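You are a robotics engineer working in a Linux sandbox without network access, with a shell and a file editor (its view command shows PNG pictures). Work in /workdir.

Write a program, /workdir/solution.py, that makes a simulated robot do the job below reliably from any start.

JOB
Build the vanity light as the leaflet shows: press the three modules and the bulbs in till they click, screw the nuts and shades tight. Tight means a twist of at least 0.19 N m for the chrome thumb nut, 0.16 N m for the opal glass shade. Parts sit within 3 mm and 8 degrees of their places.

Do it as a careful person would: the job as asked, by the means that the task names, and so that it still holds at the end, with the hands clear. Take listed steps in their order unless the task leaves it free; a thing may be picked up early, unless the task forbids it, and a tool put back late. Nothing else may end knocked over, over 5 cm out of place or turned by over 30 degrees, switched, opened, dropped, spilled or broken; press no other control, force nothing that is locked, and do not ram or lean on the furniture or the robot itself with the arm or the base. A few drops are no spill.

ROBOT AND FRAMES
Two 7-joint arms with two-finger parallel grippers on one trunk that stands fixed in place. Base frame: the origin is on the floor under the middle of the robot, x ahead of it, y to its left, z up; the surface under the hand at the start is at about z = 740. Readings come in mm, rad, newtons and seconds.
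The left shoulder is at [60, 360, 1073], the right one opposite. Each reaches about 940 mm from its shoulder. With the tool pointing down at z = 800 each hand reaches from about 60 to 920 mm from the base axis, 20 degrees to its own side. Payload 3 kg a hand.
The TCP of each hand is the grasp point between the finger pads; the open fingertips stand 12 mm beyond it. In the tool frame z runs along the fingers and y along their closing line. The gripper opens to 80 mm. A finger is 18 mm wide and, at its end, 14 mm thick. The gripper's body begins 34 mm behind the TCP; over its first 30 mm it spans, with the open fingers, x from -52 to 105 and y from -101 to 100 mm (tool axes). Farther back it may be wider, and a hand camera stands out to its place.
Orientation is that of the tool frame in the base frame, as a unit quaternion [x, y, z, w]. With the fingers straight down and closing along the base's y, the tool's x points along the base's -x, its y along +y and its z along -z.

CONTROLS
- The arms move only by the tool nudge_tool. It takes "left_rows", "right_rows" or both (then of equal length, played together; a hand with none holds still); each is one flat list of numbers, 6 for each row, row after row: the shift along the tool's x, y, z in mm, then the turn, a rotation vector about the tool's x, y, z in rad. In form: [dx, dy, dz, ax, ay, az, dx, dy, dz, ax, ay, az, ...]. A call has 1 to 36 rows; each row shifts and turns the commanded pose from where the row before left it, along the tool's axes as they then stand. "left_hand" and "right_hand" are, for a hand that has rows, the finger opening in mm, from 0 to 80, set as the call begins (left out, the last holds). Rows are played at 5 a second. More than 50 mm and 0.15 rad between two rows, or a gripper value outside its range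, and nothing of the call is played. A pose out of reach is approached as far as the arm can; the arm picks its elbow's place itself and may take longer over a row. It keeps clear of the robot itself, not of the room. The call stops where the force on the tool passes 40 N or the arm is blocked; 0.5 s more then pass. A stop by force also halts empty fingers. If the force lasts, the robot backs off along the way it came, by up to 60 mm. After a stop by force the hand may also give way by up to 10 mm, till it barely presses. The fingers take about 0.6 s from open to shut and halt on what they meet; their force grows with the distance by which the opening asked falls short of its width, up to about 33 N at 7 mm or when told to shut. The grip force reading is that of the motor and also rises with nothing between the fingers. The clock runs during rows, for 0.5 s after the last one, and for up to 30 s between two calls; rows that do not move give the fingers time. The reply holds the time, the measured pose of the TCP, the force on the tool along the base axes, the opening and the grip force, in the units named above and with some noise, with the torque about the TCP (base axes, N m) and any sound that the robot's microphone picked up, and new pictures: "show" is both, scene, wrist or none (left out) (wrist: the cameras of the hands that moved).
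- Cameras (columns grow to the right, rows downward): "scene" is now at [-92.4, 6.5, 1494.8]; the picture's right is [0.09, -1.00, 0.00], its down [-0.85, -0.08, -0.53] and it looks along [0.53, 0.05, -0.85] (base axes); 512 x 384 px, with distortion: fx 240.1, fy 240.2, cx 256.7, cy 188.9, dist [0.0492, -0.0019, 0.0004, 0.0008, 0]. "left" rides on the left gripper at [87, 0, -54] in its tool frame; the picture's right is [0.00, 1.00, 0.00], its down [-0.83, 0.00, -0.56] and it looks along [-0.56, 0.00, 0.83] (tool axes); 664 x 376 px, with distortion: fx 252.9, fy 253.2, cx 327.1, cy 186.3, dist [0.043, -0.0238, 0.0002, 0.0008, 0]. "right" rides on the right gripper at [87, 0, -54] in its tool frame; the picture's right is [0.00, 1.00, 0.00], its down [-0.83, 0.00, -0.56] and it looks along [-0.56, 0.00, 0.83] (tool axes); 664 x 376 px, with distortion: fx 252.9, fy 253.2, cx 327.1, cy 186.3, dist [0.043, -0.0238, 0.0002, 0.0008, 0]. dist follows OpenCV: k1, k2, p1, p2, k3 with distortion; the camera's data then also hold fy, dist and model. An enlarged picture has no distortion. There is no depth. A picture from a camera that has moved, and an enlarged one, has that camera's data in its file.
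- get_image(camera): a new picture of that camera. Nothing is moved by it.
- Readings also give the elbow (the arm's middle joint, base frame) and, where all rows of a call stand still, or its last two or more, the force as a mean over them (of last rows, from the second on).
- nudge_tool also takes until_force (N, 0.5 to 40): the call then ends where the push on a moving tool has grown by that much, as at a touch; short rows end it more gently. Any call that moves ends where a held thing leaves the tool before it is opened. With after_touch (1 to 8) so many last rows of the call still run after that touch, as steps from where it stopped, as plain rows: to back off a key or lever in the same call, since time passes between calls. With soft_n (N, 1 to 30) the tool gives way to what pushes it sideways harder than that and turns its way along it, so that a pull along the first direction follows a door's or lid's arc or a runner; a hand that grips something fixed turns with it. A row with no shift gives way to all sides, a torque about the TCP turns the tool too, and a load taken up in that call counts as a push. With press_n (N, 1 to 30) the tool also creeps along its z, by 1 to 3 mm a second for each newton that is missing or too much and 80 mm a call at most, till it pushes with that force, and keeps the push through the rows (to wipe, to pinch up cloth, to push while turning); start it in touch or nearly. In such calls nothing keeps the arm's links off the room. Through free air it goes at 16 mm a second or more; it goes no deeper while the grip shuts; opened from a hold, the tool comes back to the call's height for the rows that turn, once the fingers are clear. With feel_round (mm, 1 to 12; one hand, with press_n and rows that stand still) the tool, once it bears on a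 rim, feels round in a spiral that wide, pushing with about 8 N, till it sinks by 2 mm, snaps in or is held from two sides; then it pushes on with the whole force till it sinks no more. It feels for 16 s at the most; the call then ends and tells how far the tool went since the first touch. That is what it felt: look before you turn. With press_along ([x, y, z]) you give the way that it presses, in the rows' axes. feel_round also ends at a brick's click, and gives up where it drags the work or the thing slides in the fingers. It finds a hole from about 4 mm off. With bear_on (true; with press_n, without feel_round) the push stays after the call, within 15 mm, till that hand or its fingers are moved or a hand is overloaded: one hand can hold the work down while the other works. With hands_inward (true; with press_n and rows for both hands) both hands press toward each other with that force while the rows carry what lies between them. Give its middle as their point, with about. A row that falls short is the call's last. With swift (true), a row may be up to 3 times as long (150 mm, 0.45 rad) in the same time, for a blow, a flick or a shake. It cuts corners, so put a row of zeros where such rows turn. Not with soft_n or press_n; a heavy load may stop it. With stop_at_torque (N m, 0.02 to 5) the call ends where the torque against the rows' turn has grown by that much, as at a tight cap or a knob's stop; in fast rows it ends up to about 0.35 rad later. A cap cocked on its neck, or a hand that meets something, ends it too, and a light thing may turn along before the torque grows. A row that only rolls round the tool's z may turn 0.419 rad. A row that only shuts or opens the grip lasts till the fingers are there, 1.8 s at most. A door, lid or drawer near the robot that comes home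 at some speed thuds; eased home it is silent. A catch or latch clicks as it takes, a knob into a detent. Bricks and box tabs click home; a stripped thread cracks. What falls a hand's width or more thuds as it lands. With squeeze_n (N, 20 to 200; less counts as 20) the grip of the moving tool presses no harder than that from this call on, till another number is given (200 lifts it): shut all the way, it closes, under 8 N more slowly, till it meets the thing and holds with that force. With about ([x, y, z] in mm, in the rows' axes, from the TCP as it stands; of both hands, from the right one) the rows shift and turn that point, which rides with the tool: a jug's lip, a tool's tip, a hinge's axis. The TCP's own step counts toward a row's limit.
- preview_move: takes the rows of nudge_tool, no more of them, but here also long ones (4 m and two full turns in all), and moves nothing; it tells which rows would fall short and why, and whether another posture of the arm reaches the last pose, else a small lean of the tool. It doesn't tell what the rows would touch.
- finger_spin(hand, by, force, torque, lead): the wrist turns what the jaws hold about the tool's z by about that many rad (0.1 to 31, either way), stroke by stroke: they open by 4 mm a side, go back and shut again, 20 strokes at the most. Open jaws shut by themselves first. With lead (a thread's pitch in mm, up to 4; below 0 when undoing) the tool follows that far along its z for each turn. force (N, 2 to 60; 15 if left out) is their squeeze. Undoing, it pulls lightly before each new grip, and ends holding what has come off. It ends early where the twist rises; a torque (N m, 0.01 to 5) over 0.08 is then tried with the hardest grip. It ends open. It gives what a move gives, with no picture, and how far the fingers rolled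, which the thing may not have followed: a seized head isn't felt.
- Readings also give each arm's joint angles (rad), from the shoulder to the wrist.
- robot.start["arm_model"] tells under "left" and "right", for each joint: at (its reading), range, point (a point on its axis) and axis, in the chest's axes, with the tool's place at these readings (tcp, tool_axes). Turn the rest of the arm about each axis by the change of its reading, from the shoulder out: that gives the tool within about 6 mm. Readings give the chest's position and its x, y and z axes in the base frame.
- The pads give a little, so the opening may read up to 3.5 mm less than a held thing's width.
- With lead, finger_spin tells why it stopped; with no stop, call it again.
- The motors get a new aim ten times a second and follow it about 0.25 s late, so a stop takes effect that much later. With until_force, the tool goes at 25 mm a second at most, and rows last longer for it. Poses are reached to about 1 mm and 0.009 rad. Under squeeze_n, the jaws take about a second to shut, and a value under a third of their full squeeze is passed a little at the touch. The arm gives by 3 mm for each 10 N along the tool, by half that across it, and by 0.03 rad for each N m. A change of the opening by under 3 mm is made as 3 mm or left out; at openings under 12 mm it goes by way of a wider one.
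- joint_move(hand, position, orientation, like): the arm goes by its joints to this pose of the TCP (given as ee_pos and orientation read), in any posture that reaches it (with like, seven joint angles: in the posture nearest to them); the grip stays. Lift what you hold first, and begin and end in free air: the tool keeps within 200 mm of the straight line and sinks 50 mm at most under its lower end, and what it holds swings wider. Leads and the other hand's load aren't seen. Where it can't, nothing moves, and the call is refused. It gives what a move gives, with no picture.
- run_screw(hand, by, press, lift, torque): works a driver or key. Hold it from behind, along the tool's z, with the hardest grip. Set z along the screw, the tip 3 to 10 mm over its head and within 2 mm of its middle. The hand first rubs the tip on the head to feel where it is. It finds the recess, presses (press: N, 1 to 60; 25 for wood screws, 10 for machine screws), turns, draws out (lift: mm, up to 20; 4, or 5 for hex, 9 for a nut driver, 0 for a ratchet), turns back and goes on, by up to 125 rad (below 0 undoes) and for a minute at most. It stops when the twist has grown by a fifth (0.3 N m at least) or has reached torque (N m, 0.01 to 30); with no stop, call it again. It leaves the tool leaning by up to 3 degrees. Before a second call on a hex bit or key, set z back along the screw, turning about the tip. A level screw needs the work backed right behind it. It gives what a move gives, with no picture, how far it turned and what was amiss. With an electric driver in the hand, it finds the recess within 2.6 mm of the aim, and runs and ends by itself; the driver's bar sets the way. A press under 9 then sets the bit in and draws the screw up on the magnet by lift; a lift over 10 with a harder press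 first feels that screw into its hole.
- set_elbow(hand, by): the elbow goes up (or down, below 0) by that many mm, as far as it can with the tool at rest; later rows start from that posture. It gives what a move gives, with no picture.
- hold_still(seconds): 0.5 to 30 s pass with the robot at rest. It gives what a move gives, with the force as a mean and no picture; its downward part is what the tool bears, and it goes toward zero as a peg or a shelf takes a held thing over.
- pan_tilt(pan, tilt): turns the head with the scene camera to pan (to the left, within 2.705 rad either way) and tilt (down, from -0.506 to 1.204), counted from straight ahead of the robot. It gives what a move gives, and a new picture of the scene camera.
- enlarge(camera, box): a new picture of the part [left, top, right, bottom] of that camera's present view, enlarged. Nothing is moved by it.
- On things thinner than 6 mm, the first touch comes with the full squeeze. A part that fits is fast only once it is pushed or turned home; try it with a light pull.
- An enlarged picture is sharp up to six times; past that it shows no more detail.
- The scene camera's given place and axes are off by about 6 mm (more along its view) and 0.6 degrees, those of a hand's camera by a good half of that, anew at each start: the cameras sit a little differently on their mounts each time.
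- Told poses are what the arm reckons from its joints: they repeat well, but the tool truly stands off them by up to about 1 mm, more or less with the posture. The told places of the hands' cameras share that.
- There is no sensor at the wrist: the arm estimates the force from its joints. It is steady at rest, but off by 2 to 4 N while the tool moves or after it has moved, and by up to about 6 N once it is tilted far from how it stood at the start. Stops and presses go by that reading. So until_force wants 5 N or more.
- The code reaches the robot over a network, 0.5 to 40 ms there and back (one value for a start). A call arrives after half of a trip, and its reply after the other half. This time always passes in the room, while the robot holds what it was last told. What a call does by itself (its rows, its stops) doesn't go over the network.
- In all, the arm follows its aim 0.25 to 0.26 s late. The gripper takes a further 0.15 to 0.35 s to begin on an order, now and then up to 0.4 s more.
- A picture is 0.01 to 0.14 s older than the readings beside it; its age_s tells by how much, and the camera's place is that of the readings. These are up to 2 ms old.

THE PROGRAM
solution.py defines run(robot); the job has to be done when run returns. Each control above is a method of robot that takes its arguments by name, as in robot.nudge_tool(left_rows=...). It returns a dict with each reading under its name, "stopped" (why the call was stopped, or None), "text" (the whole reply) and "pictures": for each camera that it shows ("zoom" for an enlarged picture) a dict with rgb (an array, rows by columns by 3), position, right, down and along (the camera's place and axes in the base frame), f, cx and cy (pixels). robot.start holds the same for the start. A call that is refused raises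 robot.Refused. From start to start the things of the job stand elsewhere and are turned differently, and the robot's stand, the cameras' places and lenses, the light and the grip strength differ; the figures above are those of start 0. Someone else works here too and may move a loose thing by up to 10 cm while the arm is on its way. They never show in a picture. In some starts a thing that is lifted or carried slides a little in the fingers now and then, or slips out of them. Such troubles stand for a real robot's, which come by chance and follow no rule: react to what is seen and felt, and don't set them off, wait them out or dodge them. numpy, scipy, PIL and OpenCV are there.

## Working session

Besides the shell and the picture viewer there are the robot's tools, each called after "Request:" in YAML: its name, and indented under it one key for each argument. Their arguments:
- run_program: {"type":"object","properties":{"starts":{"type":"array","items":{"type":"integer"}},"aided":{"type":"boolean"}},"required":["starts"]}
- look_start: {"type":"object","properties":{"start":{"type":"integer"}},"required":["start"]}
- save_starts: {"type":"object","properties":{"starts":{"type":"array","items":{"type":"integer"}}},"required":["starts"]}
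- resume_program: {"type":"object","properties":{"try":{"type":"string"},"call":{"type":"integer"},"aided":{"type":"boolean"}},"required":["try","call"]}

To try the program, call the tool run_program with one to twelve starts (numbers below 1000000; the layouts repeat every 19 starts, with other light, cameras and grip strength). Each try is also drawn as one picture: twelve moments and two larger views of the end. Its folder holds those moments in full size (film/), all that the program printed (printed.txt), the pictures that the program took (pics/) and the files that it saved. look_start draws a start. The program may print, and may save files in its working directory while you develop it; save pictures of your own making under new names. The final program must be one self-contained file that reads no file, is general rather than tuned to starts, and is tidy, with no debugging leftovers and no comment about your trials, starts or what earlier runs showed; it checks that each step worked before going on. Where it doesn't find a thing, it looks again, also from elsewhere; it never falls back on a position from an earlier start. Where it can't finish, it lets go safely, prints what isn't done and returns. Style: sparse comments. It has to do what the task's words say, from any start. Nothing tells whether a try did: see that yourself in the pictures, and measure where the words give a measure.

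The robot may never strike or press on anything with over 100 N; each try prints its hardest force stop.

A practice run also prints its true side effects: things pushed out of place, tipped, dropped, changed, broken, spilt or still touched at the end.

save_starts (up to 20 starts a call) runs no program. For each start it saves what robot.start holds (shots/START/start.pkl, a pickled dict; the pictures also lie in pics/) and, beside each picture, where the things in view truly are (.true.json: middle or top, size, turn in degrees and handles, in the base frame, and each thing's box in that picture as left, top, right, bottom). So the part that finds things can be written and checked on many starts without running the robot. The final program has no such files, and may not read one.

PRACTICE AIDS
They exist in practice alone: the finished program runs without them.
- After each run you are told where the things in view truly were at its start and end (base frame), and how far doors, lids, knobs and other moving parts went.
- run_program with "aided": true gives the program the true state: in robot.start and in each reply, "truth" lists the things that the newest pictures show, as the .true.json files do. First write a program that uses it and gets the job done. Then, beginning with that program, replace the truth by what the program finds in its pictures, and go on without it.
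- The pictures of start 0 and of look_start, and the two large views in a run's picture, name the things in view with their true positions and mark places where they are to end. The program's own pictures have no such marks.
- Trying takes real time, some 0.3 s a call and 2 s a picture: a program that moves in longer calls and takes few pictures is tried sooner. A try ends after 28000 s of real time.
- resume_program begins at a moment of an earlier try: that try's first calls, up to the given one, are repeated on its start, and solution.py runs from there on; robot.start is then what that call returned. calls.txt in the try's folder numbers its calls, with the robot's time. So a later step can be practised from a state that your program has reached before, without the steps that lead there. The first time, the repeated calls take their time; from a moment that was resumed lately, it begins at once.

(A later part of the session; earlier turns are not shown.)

```bash
cd /workdir/dev; cat p0_head.py p3_bench.py
```

```text
"""Builds the vanity light: modules, cover, thumb nuts, seal rings, bulbs, shades.

Lengths are in mm and angles in degrees, in the robot's base frame.
"""
import math
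from contextlib import suppress
from dataclasses import dataclass, replace
from functools import cached_property, partial
from itertools import combinations, islice, product

import cv2
import numpy as np
from scipy.optimize import least_squares
from scipy.spatial.transform import Rotation

TABLE = 740.0
UP = np.array([0.0, 0.0, 1.0])


class Trouble(Exception):
    """A step did not go as it should."""


class NoWay(Trouble):
    """An arm cannot get where it is wanted."""


def turn(vector):
    return Rotation.from_rotvec(np.radians(vector)).as_matrix()


def twist(matrix):
    return np.degrees(Rotation.from_matrix(matrix).as_rotvec())


def heading(yaw):
    return np.array([math.cos(math.radians(yaw)), math.sin(math.radians(yaw)), 0.0])


def bearing(vector):
    return math.degrees(math.atan2(vector[1], vector[0]))


def wrap(angle, period=360.0):
    return (angle + period / 2) % period - period / 2


def span(a, b):
    return math.hypot(a[0] - b[0], a[1] - b[1])


def at_height(point, z):
    return np.array([point[0], point[1], z], float)


def ramp(value, low, high):
    return np.clip((value - low) / (high - low), 0, 1)



# ---------------------------------------------------------------- the table

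MARGINS = (2, 4, 6, 10, 16, 24)
TENT_SLOPE, TENT_HEIGHT, WALL_HEIGHT = 3.2, 275, 2000
PEDESTALS = [lathe((0, 100), (TABLE + 450, 100)) + (60, y, 0) for y in (-360, 360)]


def disc_kernel(radius):
    size = 2 * round(radius / CELL) + 1
    return cv2.getStructuringElement(cv2.MORPH_ELLIPSE, (size, size))


def morph(mask, operation, radius):
    return cv2.morphologyEx(np.uint8(mask), operation, disc_kernel(radius)) > 0


def cell_index(points):
    return tuple(np.clip(cell_of(points).round().astype(int), 0, np.array(GRID) - 1).T)


def footprint(points):
    mask = np.zeros(GRID, np.uint8)
    cv2.fillConvexPoly(mask, hull(cell_of(points)[:, ::-1]).round().astype(np.int32), 1)
    return mask > 0


class Relief:
    """The heights of all that stands on the table, grown sideways by several margins."""

    def __init__(self, heights):
        self.heights = heights
        self.grown = {margin: cv2.dilate(heights, disc_kernel(margin)) for margin in MARGINS}

    def clearance(self, points, margin):
        heights = self.grown[margin][cell_index(points)]
        return float(np.min(points[:, 2] - TABLE - heights - (heights > 0) * min(margin / 2, 6)))

    def room(self, points):
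        """The widest margin that the points keep."""
        kept = 0
        for margin in MARGINS:
            if self.clearance(points, margin) < 1:
                break
            kept = margin
        return kept


class Bench:
    """What is known of the table: the lamp, the loose parts, and the heights of everything else."""

    def __init__(self):
        self.lamp, self.covered, self.open_sockets = None, False, list(SOCKETS)
        self.posts = [(along, 13, SOCKET_TOP) for along in SOCKETS] + [(along, 4, STUD_TOP) for along in STUDS]
        self.things, self.wanted = [], {kind: COUNTS.get(kind, 1) for kind in FORMS if kind not in ("base", "lamp")}
        self.top, self.stale, self.lamp_astray = np.zeros(GRID, bool), True, True
        self.clutter, self.tall = np.zeros(GRID, np.float32), np.zeros(GRID, bool)

    def lamp_blocks(self, margin=0.0):
        if self.lamp is None:
            return []
        slabs = [(220, 35, TABLE + 6), (210, 28, COVER_TOP) if self.covered else (130, 18, TABLE + 13)]
        shapes = [block((-a - margin, a + margin), (-b - margin, b + margin), (TABLE, top)) for a, b, top in slabs]
        shapes += [lathe((TABLE, r + margin), (top, r + margin)) + (along, 0, 0) for along, r, top in self.posts]
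        return [shape @ turn([0, 0, self.lamp.yaw]).T + at_height(self.lamp.pos, 0) for shape in shapes]

    def relief(self, without=None):
        """All but one thing. Once that has proved hard to grip, unrecognised blotches are left out too."""
        depth = np.cumsum(cv2.dilate(np.uint8(self.tall), np.ones((1, 41), np.uint8)), 0, np.float32) * CELL
        tent = np.minimum(15 + TENT_SLOPE * depth, TENT_HEIGHT)
        bold = without is not None and without.failures > 1
        heights = np.where(self.tall, tent, self.clutter * (self.clutter < 50) if bold else self.clutter)
        if self.top.any():
            beside, behind = ~self.top.any(0), np.flatnonzero(self.top.any(1))[-1] + 10
            heights[:, beside] = heights[behind:] = WALL_HEIGHT
        for body in PEDESTALS + self.lamp_blocks() + [t.body() for t in self.things if t is not without]:
            heights = np.maximum(heights, footprint(body) * np.float32(body[:, 2].max() - TABLE))
        return Relief(heights)

    def read_view(self, view):
        """The cells that a view shows as bare, as oak rack, as taken by something unknown, and at all."""
        unknown = view.valid.copy()
        for body in self.lamp_blocks(4) + [t.body(4) for t in self.things]:
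            view.fill(unknown, body, 0)
        unknown *= cv2.GaussianBlur(view.glaring * (1 - unknown), (0, 0), 16) < 0.02
        table = view.map("table")
        images = table * view.valid, view.map("oak") * unknown, (1 - table) * unknown, view.valid
        return [view.flat(image, TABLE + 2) > 0.6 for image in images]

    @staticmethod
    def levels(oak, taken):
        oak = morph(morph(oak, cv2.MORPH_OPEN, 2), cv2.MORPH_CLOSE, 7)
        other = taken & ~morph(oak, cv2.MORPH_DILATE, 4)
        unknown = morph(other, cv2.MORPH_OPEN, 7) | morph(other & ~morph(oak, cv2.MORPH_DILATE, 12), cv2.MORPH_OPEN, 4)
        return np.float32(np.select([unknown, morph(oak, cv2.MORPH_ERODE, 10), oak], [55, 26, 5.5], 0))

    def chart(self, views):
        """Maps the whole table from views that cover it."""
        bare, oak, taken, _ = np.any([self.read_view(view) for view in views], 0)
        self.top = footprint(np.argwhere(morph(bare, cv2.MORPH_OPEN, 10)) * CELL + CORNER)
        inner = morph(self.top, cv2.MORPH_ERODE, 8)
        self.clutter = self.levels(oak & ~bare & inner, taken & ~bare & inner)
        unknown, behind = self.clutter > 50, np.maximum.accumulate(inner, 0) & ~inner
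        _, labels = cv2.connectedComponents(np.uint8(unknown))
        wide = morph(unknown | behind, cv2.MORPH_OPEN, 44) & morph(unknown, cv2.MORPH_OPEN, 20)
        self.tall = np.isin(labels, labels[wide]) & morph(wide, cv2.MORPH_DILATE, 100)

    def refresh(self, view, point, radius):
        """Maps the table anew around a point."""
        _, oak, taken, seen = self.read_view(view)
        inner = morph(self.top, cv2.MORPH_ERODE, 8)
        near = seen & footprint(lathe((0, radius)) + point) & ~morph(self.tall, cv2.MORPH_DILATE, 4)
        self.clutter[near] = self.levels(oak & inner, taken & inner)[near]

    def gap_to_lamp(self, thing):
        local = np.abs((thing.pos - self.lamp.pos) @ turn([0, 0, self.lamp.yaw]))
        return math.hypot(max(local[0] - SOCKETS[-1], 0), local[1])

    def bears(self, points):
        return bool(self.top[cell_index(points)].all())

    def free_for(self, thing):
        """Whether a sighting can be a loose part: on the table, and not a piece of something known."""
        if not self.top[cell_index(thing.body())].any() or self.tall[cell_index(thing.pos)]:
            return False
        return not any(other.covers(thing.pos, 3) for other in [self.lamp] + self.things)

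    def list_things(self, views):
        self.things = []
        for kind, count in self.wanted.items():
            seen = [thing for view in views for thing in detect(view, kind)] if count else []
            seen.sort(key=lambda thing: -thing.score)
            for thing in seen:
                if len(self.of_kind(kind)) < count and thing.score > 0.45 and self.free_for(thing):
                    self.things.append(thing)

    def of_kind(self, kind):
        return [thing for thing in self.things if thing.kind == kind]

    def forget(self, thing):
        self.things = [other for other in self.things if other is not thing]

    def note(self, view, kind, point, radius):
        """Replaces the parts of a kind around a point by those that the view shows; returns the nearest."""
        stale = [t for t in self.of_kind(kind) if span(t.pos, point) < radius]
        self.things = [t for t in self.things if t not in stale]
        found = []
        for thing in detect(view, kind):
            if thing.score > 0.45 and span(thing.pos, point) < radius and self.free_for(thing):
                thing.failures = sum(t.failures for t in stale if span(t.pos, thing.pos) < 25)
                self.things.append(thing)
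                found.append(thing)
        return min(found, key=lambda thing: span(thing.pos, point), default=None)

    def blotches(self):
        """The middles of small things that are seen but not recognised."""
        _, _, stats, middles = cv2.connectedComponentsWithStats(np.uint8(self.clutter > 50))
        areas = stats[:, cv2.CC_STAT_AREA] * CELL ** 2
        return [cell_place(i, j, TABLE + 10) for (j, i), area in zip(middles, areas) if 150 < area < 9000]

    def free_places(self, relief, thing):
        """Places to put a thing down, the handiest first."""
        space = cv2.distanceTransform(np.uint8(relief.heights == 0), cv2.DIST_L2, 3) * CELL
        edge = cv2.distanceTransform(np.uint8(self.top), cv2.DIST_L2, 3) * CELL
        radius = min(thing.form.size[0] / 2, 45)
        places = []
        for i, j in product(range(0, GRID[0], 15), range(0, GRID[1], 15)):
            if space[i, j] > radius + 18 and edge[i, j] > radius + 40:
                place = cell_place(i, j, TABLE)
                cost = 0.2 * span(place, thing.pos) + 0.1 * span(place, self.lamp.pos)
                places.append((cost - min(space[i, j], 80) - 0.5 * min(edge[i, j], 130), place))
        return [place for _, place in sorted(places, key=lambda entry: entry[0])]
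```

```bash
cd /workdir/dev; cat p4_cell.py
```

```text
# ---------------------------------------------------------------- looking, picking, putting down

STATIONS = {"left": ((600, 320, -10, 100), (320, 320, -20, 45)),
            "right": ((320, -370, -20, 45), (600, -370, -10, 100), (600, -10, -10, 100), (320, -10, -20, 45))}
FROM_ABOVE = ((0, -18), (0.3, -5), (0.6, 10))
FROM_ASIDE = ((0.7, 0), (0.8, 15))
GRIP_OVER_TOP = {"cover": -1, "nut": -0.5, "ring": FINGERTIP - WALL_DEPTH, "bulb": -2.5, "shade": -10}
ANY_TURN = range(0, 360, 15)
CARRYING_STRIDE = 80
LOW_WAYS = [(24, TABLE + height) for height in (50, 95, 140)]  # margin, floor
HIGH_WAYS = [(margin, TABLE + height) for margin in (24, 10, 2) for height in (170, 240, 310)]


@dataclass
class Plan:
    """A grip, and where the part is put down again if it first has to be moved or turned over."""
    arm: Arm
    grip: Pose
    width: float
    opening: float
    room: float
    worth: float
    place: Pose = None
    after: Thing = None


class Cell:
    """Both arms and what they know of the table."""

    def __init__(self, robot):
        self.arms = Arm(robot, "left"), Arm(robot, "right")
        self.bench = Bench()
        self.surveys, self.missed = 0, []
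        self.carried, self.reference = None, None

    def other(self, arm):
        return self.arms[arm is self.arms[0]]

    @staticmethod
    def routes(arm, start, end, free):
        """Ways by the joints from one posture to another on which the tool's every pose is free."""
        def legs(a, b, step, stride):
            path = [arm.tool_at(angles)[0] for angles in np.linspace(a, b, 7)]
            length = np.linalg.norm(np.diff(path, axis=0), axis=1).sum()
            return int(max((np.abs(b - a)[:6].max() + abs(b - a)[6] / 6) / step, length / stride)) + 1

        def between(postures, step, stride=math.inf):
            return [angles for a, b in zip(postures, postures[1:])
                    for angles in np.linspace(a, b, legs(a, b, step, stride) + 1)[1:]]

        def drawn_in(angles):
            pose = arm.as_pose(*arm.tool_at(angles))
            near = arm.shoulder + 400 * heading(bearing(pose.pos - arm.shoulder))
            return arm.posture(replace(pose, pos=at_height(near, pose.pos[2] + 30)))[0]

        first, last = drawn_in(start), drawn_in(end)
        for vias in ([], [(first + last) / 2], [first, last]):
            if all(free(*arm.tool_at(angles)) for angles in between([start, *vias, end], 0.04)):
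                yield between([start, *vias, end], 1.3, CARRYING_STRIDE if arm.load else math.inf)

    def travel(self, arm, targets, opening=None, alone=True):
        """Rises, swings across and comes down to the first of the targets to which there is a way.

        A load is carried gently, and as low as the things on the table allow.
        """
        def lifted(pose):
            return pose.raised(max(floor - pose.world(hand)[:, 2].min(), 0))

        def free(pos, axes):
            points = hand @ axes.T + pos
            return points[:, 2].min() > min(floor - 30, TABLE + 130) and relief.clearance(points, margin) > margin

        if alone:
            self.park(self.other(arm))
        targets = [target for target in islice(targets, 6) if arm.ease(target) > -3]
        hand, relief = hand_points(max(arm.gap, opening or 0), arm.load), self.bench.relief()
        for (margin, floor), target in product(LOW_WAYS * bool(arm.load) + HIGH_WAYS, targets):
            end, ease = arm.posture(lifted(target))
            if ease < -3 or not free(*arm.tool_at(end)):
                continue
            if lifted(arm.pose).pos[2] > arm.pose.pos[2] + 5 and arm.move(lifted(arm.pose), step=25):
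                raise Trouble(f"the {arm.name} hand met something as it rose")
            if any(map(arm.swing, self.routes(arm, np.array(arm.read("joint angles")), end, free))):
                arm.go(target, step=25, opening=opening)
                return target
        raise NoWay(f"the {arm.name} arm has no way to its goal")

    def park(self, arm):
        if math.dist(arm.pose.pos, arm.home.pos) > 30:
            self.travel(arm, [arm.home], alone=False)

    def roomy(self, arm, poses):
        """Those of the poses that the arm reaches with room to spare, in their order."""
        relief, hand = self.bench.relief(), hand_points(arm.gap, arm.load)
        return (pose for pose in poses if arm.ease(pose) > 8 and relief.clearance(pose.world(hand), 16) > 5)

    def look(self, arm, point, height, zoom, yaw, spread=180, leans=FROM_ABOVE):
        options = []
        for (back, tilt), turned, higher in product(leans, range(-spread, spread + 1, 30), (0, 70, 150)):
            eye = point + (height + higher) * (UP - back * heading(yaw + turned))
            options.append((400 * back + 2 * higher + 0.5 * abs(turned),
                            Pose(eye, yaw + turned, tilt).by_point(CAMERA)))
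        options.sort(key=lambda entry: entry[0])
        self.travel(arm, self.roomy(arm, [pose for _, pose in options]))
        return arm.snap(point, zoom * math.dist(arm.pose.world(CAMERA), point) / height)

    def overview(self):
        """Pictures of the whole table, each time from slightly different places."""
        shift = ((0, 0), (-40, 60), (30, -60))[self.surveys % 3]
        self.surveys += 1
        views = []
        for arm in self.arms:
            for x, y, tilt, ahead in STATIONS[arm.name]:
                eye = np.array([x + shift[0], y + shift[1], 1140.0])
                self.travel(arm, [Pose(eye, 0, tilt).by_point(CAMERA)], 80)
                views.append((arm, arm.snap(at_height(eye + (ahead, 0, 0), TABLE), 1.4)))
        return views

    def find_lamp(self, views):
        bench = self.bench
        seen = [thing for view in views for thing in detect(view, "lamp" if bench.covered else "base")]
        if bench.lamp:
            seen = [thing for thing in seen if span(thing.pos, bench.lamp.pos) < 130]
        if not seen:
            raise Trouble("the lamp's base is not in sight")
        thing = max(seen, key=lambda thing: thing.score)
        yaw = bench.lamp.yaw + wrap(thing.yaw - bench.lamp.yaw, 180) if bench.lamp else thing.yaw
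        bench.lamp = Thing(FORMS["base"][0], at_height(thing.pos, TABLE + 3), yaw)

    def calibrate(self, arm):
        lamp = self.bench.lamp
        views = []
        for turned, z in ((0, 930), (0, 840), (170, 840), (170, 930)):
            pose = Pose(lamp.point(0, z), wrap(lamp.yaw - 90, 180) - arm.side * turned)
            nearer = [replace(pose, pos=pose.pos + (0, arm.side * by, 0)) for by in (0, 50, 100)]
            self.travel(arm, [p for p in nearer if arm.ease(p) > 0])
            views.append(arm.snap(lamp.point(0, SOCKET_TOP), 1.3))
        arm.mount, lamp = calibrate(views, lamp)
        self.bench.lamp = max(lamp, replace(lamp, yaw=wrap(lamp.yaw + 180)), key=partial(red_frame, views))
        arm.calibrated = True

    def survey(self):
        """Finds the lamp and the loose parts, and maps the table."""
        sights = self.overview()
        views = [view for _, view in sights]
        if self.bench.lamp_astray:
            self.find_lamp(views)
        for arm in reversed(self.arms):
            if not arm.calibrated:
                self.calibrate(arm)
        for arm, view in sights:
            view.remount(arm.mount)
        self.bench.things = []
        self.bench.chart(views)
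        self.bench.list_things(views)
        self.bench.chart(views)
        self.bench.stale = self.bench.lamp_astray = False

    def measure_lamp(self, arm, along):
        """Corrects the lamp's place by the socket tops, as this arm sees them, and keeps a picture of it."""
        bench, lamp = self.bench, self.bench.lamp
        for first, reach in ((0.6 * along, 9), (0.3 * along, 30)):
            poses = [Pose(lamp.point(u, z) + 35 * heading(lamp.yaw + turned), lamp.yaw + turned)
                     for u in (first, first + 70 * arm.side, first + 140 * arm.side)
                     for turned in (-90, 90) for z in (930, 970)]
            pose = self.travel(arm, self.roomy(arm, poses), 80)
            close, wide = arm.snap(lamp.point(first, SOCKET_TOP), 1.3), arm.snap(lamp.pos, 1)
            for view in (close, wide):
                found = find_sockets(view, lamp, bench.open_sockets, along, reach)
                if found:
                    bench.lamp, self.reference = found, (arm, pose, wide, found)
                    return
        bench.stale = bench.lamp_astray = True
        raise Trouble("the sockets are not where they were")

    def sight(self, arm, kind, point, yaw):
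        """Measures the part at a point from close by; looks around if it has gone."""
        height, zoom, radius = (300, 1.0, 120) if kind == "cover" else (190, 2.0, 45)
        for toward, leans in ((yaw, FROM_ABOVE), (yaw, FROM_ABOVE), (yaw if kind == "cover" else 0, FROM_ABOVE[1:])):
            view = self.look(arm, point, height, zoom, toward, leans=leans)
            thing = self.bench.note(view, kind, point, radius)
            self.bench.refresh(view, point, 130)
            if thing and span(thing.pos, point) < 25:
                return self.read_label(arm, thing, view) if kind in MODULES else thing
            if not thing:
                view = self.look(arm, point, 380, 1.3, 0, leans=leans)
                thing = self.bench.note(view, kind, point, 170)
                self.bench.refresh(view, point, 170)
            if thing:
                point = thing.pos
            elif not any(span(point, blotch) < 40 for blotch in self.bench.blotches()):
                break
        return None

    def read_label(self, arm, thing, view):
        """Finds a module's printed face. One that does not lie flat gets a yaw with that face on its left."""
        length, width, height = np.array(thing.form.size) / 2
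        across = heading(thing.yaw) * length
        if thing.form.rest == "flat":
            thing.face_up = print_on(view, thing.pos + UP * height, across, heading(thing.yaw + 90) * width) > 0.22
            return thing
        if abs(wrap(thing.yaw - 90 - bearing(thing.pos - arm.shoulder) + 45 * arm.side)) > 90:
            thing.yaw += 180
        view = self.look(arm, thing.pos, 140, 4, thing.yaw - 90, 30, FROM_ASIDE)
        if print_on(view, thing.pos + heading(thing.yaw + 90) * width, across, UP * height) < 0.4:
            thing.yaw += 180
        return thing

    def grips(self, thing, relief, arms, turns, tilts=(0,), ahead=0.0, z=None, spares=(16, 9)):
        """The grips on a thing that are in reach and have room. A ring is taken by its wall, to keep it round."""
        by_wall = thing.kind == "ring" and z is None
        if z is None:
            lying_shade = thing.kind == "shade" and thing.form.rest == "side"
            z = max(thing.top + GRIP_OVER_TOP.get(thing.kind, 4) - 10 * lying_shade, TABLE + 14)
        if by_wall:
            spares, tilts = (8,), [tilt for tilt in tilts if abs(tilt) < 20]
        for arm, turned, tilt, higher in product(arms, turns, tilts, (0,) if by_wall else (0, 3.8)):
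            yaw, skew = thing.yaw + turned, abs(wrap(turned, 90)) if thing.form.period else 0
            width = RING_WALL if by_wall else thing.form.size[0 if abs(wrap(turned, 180)) > 45 else 1]
            place = thing.pos + ahead * heading(yaw) + by_wall * WALL_RADIUS * heading(yaw + 90)
            grip = Pose(at_height(place, z + higher), yaw, tilt)
            ease = min(arm.ease(grip), 40)
            for spare in spares if ease > 3 else ():
                opening = (width + 18 * heading(skew)[1]) / heading(skew)[0] + spare
                room = opening <= 80 and relief.room(grip.world(hand_points(opening)))
                if room:
                    worth = min(room, 12) + 0.4 * spare + ease / 5 - 2.5 * higher - abs(tilt - tilts[0]) / 2
                    worth -= span(arm.shoulder, grip.pos) / 80 + abs(wrap(yaw)) / 100 + skew / 4 + width / 8
                    worth -= 10 * sum(p.arm is arm and span(p.grip.pos, grip.pos) < 15
                                      and abs(wrap(p.grip.yaw - yaw)) < 25 for p in self.missed)
                    yield Plan(arm, grip, width, opening, room, worth)

    def offers(self, thing, relief, wanted):
        """Grips by which a thing can be fitted, or else be turned the right way up."""
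        if thing.kind == "shade" and thing.form.rest == "side":
            return self.grips(thing, relief, self.arms, (0,), (20, 10), -22)
        if thing.kind in MODULES and not (thing.form.rest == "flat" and thing.face_up):
            return self.grips(thing, relief, self.arms, (-90,), (25, 18), -3, max(thing.pos[2] + 5, TABLE + 16.5))
        if thing.kind == "nut" and thing.form.rest == "side":
            return self.grips(thing, relief, self.arms, (-90,), (25, 18, 10), -1, thing.pos[2] + 5)
        if thing.form.rest == "upturned":
            return self.grips(thing, relief, self.arms, ANY_TURN, (28, 25), -4, TABLE + 16.5)
        return wanted(thing, relief)

    def places(self, arm, load, grip, tilt, opening, relief):
        """Poses in which a load stands on a free part of the table."""
        hand = hand_points(opening, load)
        turns = sorted(range(-180, 180, 30), key=abs)
        for place, turned in product(self.bench.free_places(relief, load.thing)[:200], turns):
            pose = Pose(place, grip.yaw + turned, tilt).by_point(load.offset)
            pose = pose.raised(TABLE - pose.world(load.points)[:, 2].min())
            if (relief.room(pose.raised(4).world(hand)) >= 16 and self.bench.bears(pose.world(load.points))
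                    and arm.ease(pose) > 25):
                yield pose

    def choose(self, thing, wanted, looker):
        """The best next move for a thing."""
        relief = self.bench.relief(without=thing)

        def best(plans):
            return sorted(plans, key=lambda plan: -plan.worth - 6 * (plan.arm is looker))[:6]

        def put_down(plan, tilt, form):
            load, tipped = Load.taken(thing, plan.grip), tilt != plan.grip.tilt
            for place in self.places(plan.arm, load, plan.grip, tilt, plan.opening, relief):
                middle = at_height(place.world(load.offset), TABLE + form.size[2] / 2)
                yaw = place.yaw + (90 if tipped else thing.yaw - plan.grip.yaw)
                after = Thing(form, middle, yaw, face_up=tipped or thing.face_up)
                if any(p.room >= 10 and p.arm.ease(p.grip) > 25 for p in self.offers(after, relief, wanted)):
                    return replace(plan, place=place, after=after)
            return None

        for plan in best(self.offers(thing, relief, wanted)):
            if not plan.grip.tilt:
                return plan
            tilt = {"shade": plan.grip.tilt * 0.8 - 86, "nut": -52}.get(thing.kind, -49)
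            rest = "side" if thing.form.rest == "upturned" else "flat"
            plan = put_down(plan, tilt, next(form for form in FORMS[thing.kind] if form.rest == rest))
            if plan:
                return plan
        turns = [turned for turned in ANY_TURN if abs(wrap(turned, 90)) < (10 if thing.kind == "cover" else 40)]
        for plan in best(self.grips(thing, relief, self.arms, turns, (0, 15, -15, 30, -30))):
            plan = put_down(plan, plan.grip.tilt, thing.form)
            if plan:
                return plan
        thing.failures += 1
        self.shove(thing, wanted, relief)
        raise Trouble(f"there was no room to grip the {thing.kind}")

    def shove(self, thing, wanted, relief):
        """Pushes a thing with shut fingers to where there is room to grip it."""
        fingers, body, options = hand_points(0), thing.body(), []
        for way, length in product(range(0, 360, 15), (50, 90, 130)):
            step = heading(thing.yaw + way)
            if any(relief.clearance(body + UP * 6 + step * by, 2) < 0 for by in np.arange(25, length + 1, 12)):
                continue
            behind = at_height(thing.pos - step * (np.max((thing.pos - body) @ step) + 20),
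                               TABLE + max(14, thing.form.size[2] / 2 + 6))
            for arm, turned in product(self.arms, range(0, 360, 90)):
                poses = [Pose(behind + step * by, thing.yaw + way + turned) for by in np.linspace(0, length + 8, 5)]
                room = min(relief.room(pose.world(fingers)) for pose in poses)
                if room > 2 and min(arm.ease(poses[0]), arm.ease(poses[-1])) > 10:
                    worth = min(room, 10) - length / 20 - abs(wrap(way, 180)) / 10 - span(arm.shoulder, behind) / 100
                    options.append((worth, arm, poses, replace(thing, pos=thing.pos + step * length)))
        for _, arm, poses, after in sorted(options, key=lambda option: -option[0])[:40]:
            if self.bench.bears(after.body(30)) and any(plan.room > 4 for plan in self.offers(after, relief, wanted)):
                self.travel(arm, [poses[0].at(thing.top + 30)], 0)
                if not arm.creep(poses[0]):
                    arm.creep(poses[-1], 4, 12)
                    thing.pos = after.pos
                return

    def leads(self, kind, wanted):
        """Where to look for a part, the likeliest first: (arm, point, yaw)."""
        def nearest(point):
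            return min(self.arms, key=lambda arm: span(arm.shoulder, point))

        for again in (False, True):
            if again:
                self.survey()
            ranked = []
            for thing in self.bench.of_kind(kind):
                plans = self.offers(thing, self.bench.relief(without=thing), wanted)
                plan = max(plans, key=lambda plan: plan.worth, default=None)
                arm = plan.arm if plan else nearest(thing.pos)
                yaw = thing.yaw + 90 if kind == "cover" else plan.grip.yaw if plan else 0
                worth = 100 * (thing.form.rest == "flat") - 150 * thing.failures - self.bench.gap_to_lamp(thing)
                ranked.append((-worth, (arm, thing.pos, yaw)))
            yield from (lead for _, lead in sorted(ranked, key=lambda entry: entry[0]))
            yield from ((nearest(point), point, 0) for point in self.bench.blotches()[:6])

    def locate(self, kind, wanted):
        for arm, point, yaw in self.leads(kind, wanted):
            with suppress(NoWay):
                thing = self.sight(arm, kind, point, yaw)
                if thing:
                    plan = self.choose(thing, wanted, arm)
                    if plan.arm is arm:
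                        return thing, plan
                    yaw = thing.yaw + 90 if kind == "cover" else plan.grip.yaw
                    thing = self.sight(plan.arm, kind, thing.pos, yaw)
                    if thing:
                        return thing, self.choose(thing, wanted, plan.arm)
        raise Trouble(f"no {kind} is in sight")

    def fetch(self, kind, wanted, along):
        """Picks up a part by one of the wanted grips, after moving it or turning it over if need be.

        The arm that is to fit it first measures the lamp at that place.
        """
        for _ in range(6):
            thing, plan = self.locate(kind, wanted)
            fitter = self.other(plan.arm) if kind == "bulb" and not plan.place else plan.arm
            self.measure_lamp(fitter, 0 if plan.place else along)
            self.pick(thing, plan)
            if not plan.place:
                return plan.arm
            self.put_down(plan.arm, [plan.place], plan.after)
            self.carried = None
        raise Trouble(f"the {kind} would not lie handily")

    def pick(self, thing, plan):
        arm, grip = plan.arm, plan.grip
        thing.failures += 1
        self.missed.append(plan)
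        self.travel(arm, [grip.at(thing.top + 34)], plan.opening)
        view = arm.snap(thing.pos, 2)
        if share_inside(view, thing.form.colour, thing.form.pieces, turn([0, 0, thing.yaw]), thing.pos) < 0.3:
            raise Trouble(f"the {thing.kind} has been moved")
        if arm.creep(grip.raised(8)) or arm.creep(grip, 3):
            raise Trouble(f"the fingers met something on their way to the {thing.kind}")
        load = Load.taken(thing, arm.actual)
        arm.grip(0)
        if abs(arm.gap + 1.2 - plan.width) > 2.6:
            arm.grip(plan.opening)
            raise Trouble(f"the fingers did not close on the {thing.kind}")
        arm.load, self.carried = replace(load, gap=arm.gap), thing.kind
        self.missed.pop()
        self.bench.forget(thing)
        arm.go(grip.raised(25), step=12)

    def put_down(self, arm, places, after):
        place = self.travel(arm, (place.raised(20) for place in places)).raised(-20)
        arm.creep(place.raised(-6), 3)
        middle = arm.actual.world(arm.load.offset)
        self.let_go(arm, 26 if after.kind == "shade" else 14)
        self.bench.things.append(replace(after, pos=at_height(middle, TABLE + after.form.size[2] / 2)))

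    @staticmethod
    def let_go(arm, spare=10):
        arm.load = None
        arm.grip(arm.gap + spare)
        arm.move(arm.pose.raised(40), step=15)

    def put_aside(self, arm):
        load = arm.load
        upright_bulb = load.thing.kind == "bulb" and abs(load.axes[2, 0]) > 0.7
        tilt = -50 if upright_bulb else math.degrees(math.atan2(load.axes[0, 2], -load.axes[2, 2]))
        self.put_down(arm, self.places(arm, load, arm.pose, tilt, arm.gap + 14, self.bench.relief()), load.thing)

    def stray(self, kind):
        """A part that lies on the lamp or against it and did not when the lamp was last measured; or None."""
        bench, (arm, pose, before, then) = self.bench, self.reference
        self.travel(arm, [pose], 80)
        view = arm.snap(bench.lamp.pos, 1)
        bench.lamp = find_sockets(view, bench.lamp, bench.open_sockets, 0, 14) or bench.lamp
        level = COVER_TOP if bench.covered else TABLE + 13
        changed = changes(before, then, view, bench.lamp, level)
        return (find_stray(view, changed, kind, level, partial(bench.lamp.covers, margin=-3))
                or find_stray(view, changed, kind, TABLE, partial(bench.lamp.covers, margin=25)))

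    def take_away(self, thing):
        """Moves a part whose place is only roughly known to a free part of the table. Tells whether it tried."""
        turns = [turned for turned in ANY_TURN if not thing.form.period or abs(wrap(turned, 180)) < 20]
        z, relief = max(thing.top - thing.form.size[2] + 14.5, thing.top - 18), self.bench.relief()
        for ahead, higher in ((0, 0), (7, 8)):
            plans = list(self.grips(thing, relief, self.arms, turns, ahead=ahead, z=z + higher, spares=(30, 20, 10)))
            if plans:
                break
        else:
            return False
        plan = max(plans, key=lambda plan: plan.worth)
        arm = plan.arm
        self.missed.append(plan)
        self.travel(arm, [plan.grip.at(thing.top + 45)], plan.opening)
        if arm.creep(plan.grip, 3):
            arm.move(arm.pose.raised(2))
        load = Load.taken(thing, arm.actual)
        arm.grip(34 if thing.kind == "ring" else 0)
        arm.move(arm.pose.raised(6), step=2, rest=3)
        if arm.gap < 5 or arm.read("force")[2] < -9:
            self.let_go(arm, plan.opening - arm.gap)
        else:
            arm.load = load
            arm.go(arm.pose.raised(65 if thing.kind == "shade" else 30), step=10)
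            self.put_aside(arm)
        return True
```

```bash
cd /workdir/dev; cat p5_job.py; cat vis.py; cat see.py
```

```text
# ---------------------------------------------------------------- the job

RING_TOP = COVER_TOP + 8
BULB_TOP = SOCKET_TOP + 46
THREADS = {"nut": (1.0, 6, 0.19, 0.04), "shade": (2.0, 3, 0.16, 0.015)}  # pitch, turns, N m, last steps in rad


class Job(Cell):
    def __init__(self, robot):
        super().__init__(robot)
        self.sealed = set()
        self.mishaps = Trouble, robot.Refused, ValueError, cv2.error

    def arms_for(self, along, z):
        point = self.bench.lamp.point(along, z)
        return [arm for arm in self.arms if arm.ease(Pose(point, bearing(point - arm.shoulder))) > 10]

    def line_up(self, arm, along, z, turns, first_contact, clear=SOCKET_TOP + 14):
        """Lowers the held part onto its seat till it touches. Returns the pose in which it would sit home."""
        lamp = self.bench.lamp
        seats = [Pose(lamp.point(along, z), lamp.yaw + turned).by_point(arm.load.offset) for turned in turns]
        seats.sort(key=lambda seat: abs(wrap(seat.yaw - arm.pose.yaw)) - 6 * min(arm.ease(seat), 40))
        above = clear - z + np.ptp(arm.load.points[:, 2]) / 2
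        seat = self.travel(arm, [seat.raised(above) for seat in seats]).raised(-above)
        arm.sounds.clear()
        for height, step in ((first_contact + 10, 5), (first_contact + 6, 2), (first_contact + 3, 2), (-4, 2)):
            if seat.pos[2] + height < arm.pose.pos[2] and arm.creep(seat.raised(height), step):
                break
        return seat

    @staticmethod
    def shortfall(arm, seat):
        return arm.actual.pos[2] - seat.pos[2]

    def feel_into(self, arm, seat, slack):
        """Makes sure that the held part has entered its seat to within slack of home."""
        for radius in (3, 5):
            if self.shortfall(arm, seat) > slack and not arm.clicked:
                arm.feel(radius, 10)
        return self.shortfall(arm, seat) <= slack

    def click_in(self, arm, seat, slack):
        self.feel_into(arm, seat, slack)
        if not (arm.clicked or arm.press()):
            arm.feel(4, 10)
            if not (arm.clicked or arm.press()):
                raise Trouble(f"the {arm.load.thing.kind} did not click")
        self.let_go(arm)

    def probe(self, arm, point, opening):
        """The height at which the fingertips meet something when they come down on a point."""
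        pose = Pose(point + UP * FINGERTIP, arm.pose.yaw)
        arm.go(pose.at(max(arm.pose.pos[2], pose.pos[2] + 36)), opening=opening, rest=3)
        arm.creep(pose.raised(6)) or arm.creep(pose.raised(-10), 2)
        height = arm.actual.pos[2] - FINGERTIP
        arm.go(arm.pose.raised(36), step=15)
        return height

    def screw_tight(self, arm, seat):
        kind = arm.load.thing.kind
        lead, turns, needed, step = THREADS[kind]
        if not self.feel_into(arm, seat, lead * turns + 4):
            raise Trouble(f"the {kind} did not find its thread")
        to_go, met = 2 * math.pi * turns + 1, 0.0
        while met < needed + 0.09 and to_go > -25:
            angle, resisted = arm.spin(float(np.clip(to_go, 3, 25)), lead, needed + 0.06)
            to_go -= max(angle, 3)
            z = seat.pos[2] + lead * max(to_go, 0) / (2 * math.pi)
            if not -1 < arm.actual.pos[2] - z < 3:
                arm.go(arm.pose.at(z + 1))
            if resisted or to_go <= 0:
                met = max(met, arm.wring(needed + 0.09, step))
        arm.go(arm.pose.raised(30), step=15)
        if met < needed + 0.03:
            raise Trouble(f"the {kind} did not come tight")
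        print(f"{kind} tightened to {met:.2f} N m")

    def fit_module(self, kind):
        along, z = MODULE_PLACES[kind], TABLE + 8 + MODULES[kind][2] / 2
        arm = self.fetch(kind, partial(self.grips, arms=self.arms_for(along, z + 14), turns=(0, 180)), along)
        self.click_in(arm, self.line_up(arm, along, z, (0, 180), 5), 2.8)
        self.bench.posts.append((along, MODULES[kind][0] / 2, z + MODULES[kind][2] / 2))

    def fit_cover(self):
        arm = self.fetch("cover", partial(self.grips, arms=self.arms_for(0, COVER_TOP), turns=(0, 180)), 0)
        seat = self.line_up(arm, 0, COVER_TOP - 15, (0, 180), 22)
        if not self.feel_into(arm, seat, 6):
            raise Trouble("the cover did not go over the sockets")
        arm.press(10)
        self.let_go(arm)
        self.bench.covered = True

    def fit_nut(self, along):
        z = COVER_TOP + 8
        arm = self.fetch("nut", partial(self.grips, arms=self.arms_for(along, z + 6), turns=ANY_TURN), along)
        self.screw_tight(arm, self.line_up(arm, along, z, (-90, 90), 15))
        if abs(self.probe(arm, self.bench.lamp.point(along, z + 8), 0) - z - 8) > 2.5:
            raise Trouble("the nut does not sit on the cover")
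        self.bench.posts.append((along, 13, z + 8))

    def fit_ring(self, along):
        if along in self.sealed:
            return
        arm = self.fetch("ring", partial(self.grips, arms=self.arms_for(along, RING_TOP), turns=ANY_TURN), along)
        seat = self.line_up(arm, along, SOCKET_TOP + WALL_DEPTH - 4, (-90, 90), 3)
        if not self.feel_into(arm, seat, 1.4):
            raise Trouble("the ring did not go over the socket")
        self.let_go(arm, 7)
        if not self.seal(arm, along):
            raise Trouble("the ring does not lie on the cover")

    def seal(self, arm, along):
        """Whether a ring lies around a socket. One that hangs askew on its top is toppled off."""
        top = self.bench.lamp.point(along, SOCKET_TOP)
        height = self.probe(arm, top, 0)
        if height < SOCKET_TOP + 3:
            height = self.probe(arm, at_height(top, RING_TOP), 33)
        if abs(height - RING_TOP) < 2.5:
            self.sealed.add(along)
            self.bench.posts.append((along, 22, RING_TOP))
        elif height > SOCKET_TOP + 3:
            way = heading(lean_of(arm.snap(top, 2.5), top))
            start, end = (Pose(top + way * by + UP * (FINGERTIP + 3), arm.pose.yaw) for by in (-38, 15))
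            arm.go(start.raised(36), opening=0, rest=3)
            if not arm.creep(start) and arm.creep(end, 4, 10):
                arm.creep(end.raised(14), 4, 10)
            arm.go(arm.pose.raised(36), step=15)
        return along in self.sealed

    def gauge(self, arm, near):
        """A held bulb's middle and axes in the tool frame, measured against a bare part of the table."""
        load = arm.load
        places = self.bench.free_places(self.bench.relief(), replace(load.thing, pos=near.pos))
        poses = (Pose(place + height * (UP - 0.2 * heading(near.yaw)), near.yaw, -35)
                 for place in places for height in (110, 150))
        self.travel(arm, self.roomy(arm, poses))
        view = arm.snap(arm.actual.world(load.offset + (19, 0, 0)), 3.6, show_load=True)
        offset, pitch, roll, match = measure_bulb(view, arm.actual, load)
        if match < 0.5 or abs(pitch) > 15:
            raise Trouble("the bulb has shifted in the fingers")
        return offset, turn([0, pitch, 0]) @ turn([roll, 0, 0])

    def hand_over(self, giver):
        """Passes a bulb to the other hand, which takes it by its tip. Returns that arm."""
        taker, load, relief = self.other(giver), giver.load, self.bench.relief()
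        hand = hand_points(40)
        lamp = self.bench.lamp
        poses = [Pose(at_height(lamp.pos - (back, 0.5 * lamp.pos[1], 0), z), -90 * giver.side, 45)
                 for z in (850, 880, 920) for back in (150, 190, 230)]
        poses = [p for p in poses if all(
            arm.ease(q) > 30 and relief.clearance(q.world(hand), 24) > 10
            for arm, q in ((giver, p), (taker, replace(p, yaw=-p.yaw))))]
        if not poses:
            raise NoWay("the hands have no room to meet")
        offset, rotation = self.gauge(giver, poses[0])
        meeting = self.travel(giver, poses)
        pos, axes = giver.sensed()
        middle, axes = pos + axes @ offset, axes @ rotation
        along, yaw = axes[:, 0], -meeting.yaw
        grip = Pose(middle - along * max(19, offset[0] + 25), yaw,
                    math.degrees(math.atan2(along @ heading(yaw), -along[2])))
        self.travel(taker, [grip.by_point((0, 0, 90))], 34, alone=False)
        if any(taker.creep(grip.by_point((0, 0, back))) for back in (30, 8, 0)):
            taker.go(grip.by_point((0, 0, 90)))
            raise Trouble("the hands met")
        pos, tool = taker.sensed()
        taker.grip(0)
        if abs(taker.gap - 15) > 2.5:
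            taker.grip(34)
            taker.go(grip.by_point((0, 0, 90)))
            raise Trouble("the second hand missed the bulb")
        taker.load = Load(load.thing, (middle - pos) @ tool * (1, 0, 1), tool.T @ axes, taker.gap)
        giver.load = None
        giver.grip(34)
        giver.go(giver.pose.by_point((0, 0, 110)), step=25)
        return taker

    def fit_bulb(self, along):
        z = SOCKET_TOP + 19
        givers = [self.other(arm) for arm in self.arms_for(along, z + 19)]
        arm = self.hand_over(self.fetch("bulb", partial(self.grips, arms=givers, turns=(180,), ahead=-8), along))
        tab = bearing(arm.load.axes[:, 2] * (-1, 1, 1))
        self.click_in(arm, self.line_up(arm, along, z, (-tab, 180 - tab), 9), 4)
        self.bench.posts.append((along, 9, BULB_TOP))

    def fit_shade(self, along):
        z = RING_TOP + 42
        arm = self.fetch("shade", partial(self.grips, arms=self.arms_for(along, z + 33), turns=ANY_TURN), along)
        self.screw_tight(arm, self.line_up(arm, along, z, (-90, 90), 14, clear=BULB_TOP + 12))
        self.bench.posts.append((along, 27, z + 43))
        if abs(self.probe(arm, self.bench.lamp.point(along, z + 42.5), 40) - z - 42.5) > 2.5:
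            raise Trouble("the shade does not sit on its ring")
        self.bench.open_sockets.remove(along)

    def steps(self):
        steps = [(kind, partial(self.fit_module, kind)) for kind in MODULES] + [("cover", self.fit_cover)]
        for kind, fit_one, places in (("nut", self.fit_nut, STUDS), ("ring", self.fit_ring, SOCKETS),
                                      ("bulb", self.fit_bulb, SOCKETS), ("shade", self.fit_shade, SOCKETS)):
            steps += [(kind, partial(fit_one, along)) for along in places]
        return steps

    def clear_lamp(self, kind):
        """Deals with a part that has fallen on the lamp or was left loose on it."""
        for _ in range(6):
            thing, lamp = self.stray(kind), self.bench.lamp
            if not thing or sum(lamp.covers(plan.grip.pos, 25) for plan in self.missed) > 3:
                return
            along = min(STUDS if kind == "nut" else SOCKETS, key=lambda u: span(lamp.point(u, 0), thing.pos))
            seat = lamp.point(along, thing.pos[2])
            if kind == "ring" and span(seat, thing.pos) < 24:
                arm = min(self.arms, key=lambda arm: span(arm.shoulder, seat))
                poses = [Pose(at_height(seat, SOCKET_TOP + 50), lamp.yaw + turned) for turned in (-90, 90)]
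                self.travel(arm, self.roomy(arm, poses))
                if self.seal(arm, along):
                    return
                continue
            if kind in THREADS and thing.form.rest == "flat" and span(seat, thing.pos) < 10:
                thing.pos = seat
            if not self.take_away(thing):
                return

    def recover(self):
        """Puts down whatever is held, clears the lamp of what was lost, and looks at the table afresh if need be."""
        for arm in self.arms:
            if arm.load:
                self.put_aside(arm)
                self.carried = None
        if self.carried:
            self.bench.stale = True
            self.clear_lamp(self.carried)
            self.carried = None
        if self.bench.stale:
            self.survey()

    def attempt(self, step, tries=10):
        for _ in range(tries):
            try:
                self.recover()
                step()
                self.carried, self.missed = None, []
                return True
            except self.mishaps as trouble:
                print(f"{trouble}; trying again")
        return False

    def withdraw(self):
        """Sets down what is still held, where it is if need be, and takes both hands out of the way."""
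        for arm in self.arms:
            with suppress(*self.mishaps):
                if arm.load:
                    self.put_aside(arm)
            with suppress(*self.mishaps):
                if arm.load:
                    arm.creep(arm.pose.at(TABLE + FINGERTIP))
                    self.let_go(arm)
        for arm in self.arms:
            with suppress(*self.mishaps):
                self.travel(arm, [arm.home], alone=False)

    def build(self):
        steps = self.steps()
        while steps and self.attempt(steps[0][1]):
            self.bench.wanted[steps.pop(0)[0]] -= 1
        self.withdraw()
        print("not fitted: " + ", ".join(kind for kind, _ in steps) if steps else "the vanity light is built")


def run(robot):
    Job(robot).build()
import sys; sys.path.insert(0,'/workdir/dev')
exec(''.join(open('/workdir/dev/'+f).read() for f in ('p0_head.py','p1_vision.py','p2_motion.py','p3_bench.py','p4_cell.py','p5_job.py')))
from data import *
from show import sheet
np.set_printoptions(precision=2,suppress=True,linewidth=170)
def fingers(v,q,gap=80):
    p,R=q['pose']
    for s in (-1,1):
        pts=np.vstack([block((-11,11),(s*(gap/2-2),s*(gap/2+17)),(13.5,-8)),block((-15,15),(s*gap/2,s*(gap/2+32)),(-34,))])
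        v.hide(pts@R.T+p)
def mk(q,mount=np.zeros(6)):
    v=View(q,mount); fingers(v,q); return v
def draw(img,v,t,col=(255,0,255)):
    R=turn([0,0,t.yaw]); pts,_=outline(v,t.form.pieces,R,t.pos,3.)
    for u in v.pixel(pts@R.T+t.pos).round().astype(int):
        if 0<=u[0]<img.shape[1] and 0<=u[1]<img.shape[0]: img[u[1],u[0]]=col
    u=v.pixel(t.pos).astype(int); cv2.putText(img,f"{t.kind[:3]} {t.form.rest[0]} {t.score:.2f}",(int(u[0])-20,int(u[1])-14),0,0.4,(255,255,0),1)
NAME={'base':'base','cover':'cover','ring':'ring','module':'dimmer','carrier':'fuse','block':'terminal','nut':'nut','bulb':'bulb','shade':'shade'}
def kind(t): return NAME.get(t['name'].split()[-1])
def mapimg(b):
    h=b.relief().heights; im=np.zeros(GRID+(3,),np.uint8); im[b.top]=(30,70,40)
    im[h>0]=(200,140,60); im[h>7]=(230,230,90); im[h>27]=(120,160,255); im[h>50]=(255,255,255); im[(b.clutter>50)]=(255,60,60); im[b.tall]=(200,0,200)
    return np.ascontiguousarray(im[::-1,::-1])
import glob,pickle,os
def runviews(d):
    d=d if d.startswith('/') else glob.glob('/workdir/runs/'+d)[0]
    V=pickle.load(open(d+'/views.pkl','rb')); F=sorted(glob.glob(d+'/pics/*_zoom.png'),key=lambda f:int(os.path.basename(f).split('_')[0]))
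    F=F[len(F)-len(V):] if len(F)>len(V) else F
    for v,f in zip(V,F): v['file']=f
    return {v['n']:v for v in V}
def rgb(v): return np.ascontiguousarray(cv2.imread(v['file'])[:,:,::-1])
def view(v,show_load=False):
    w=View(dict(v['pic'],rgb=rgb(v)),v['mount'],v['green']); pos,axes=v['pose']; inner=v['gap']/2-(0 if show_load else 2)
    finger=np.vstack([block((-11,11),(inner,inner+19),(13.5,-8)),block((-15,15),(inner,inner+34),(-34,))])
    for p in (finger,finger*(1,-1,1)): w.hide(p@axes.T+pos)
    if v['load'] and not show_load:
        k,r,o,a=v['load']; f=[f for f in FORMS[k] if f.rest==r][0]; w.hide((f.body@a.T+o)@axes.T+pos)
    return w
import zlib
def th3(x): return x and Thing(FORMS[x[0]][x[1]],*x[2:])
def bench_of(path):
    st=pickle.loads(zlib.decompress(pickle.load(open(path,'rb')))); b=Bench(); b.__dict__.update(st['bench']); b.lamp=th3(b.lamp); b.things=[th3(t) for t in b.things]; return b
from vis import *
# see.py run n[:kind] ...
V=runviews(sys.argv[1]); ims=[]
for a in sys.argv[2:]:
    n,*k=a.split(':'); n=max(m for m in V if m<=int(n)); v=V[n]; img=rgb(v); w=view(v)
    for kk in k:
        if kk in FORMS:
            for t in detect(w,kk): draw(img,w,t); print(n,t.kind,t.form.rest,t.pos,round(t.yaw,1),round(t.score,2))
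        else: ims.append(255*w.map(kk)*(0.3+0.7*w.valid))
    cv2.putText(img,f"{n} {v['tag'][-1] if v['tag'] else ''}",(5,15),0,0.5,(255,255,0),1); ims.append(img)
sheet(ims,2 if len(ims)<=4 else 3,'/tmp/a.png',1 if len(ims)<=4 else 0.7)
```

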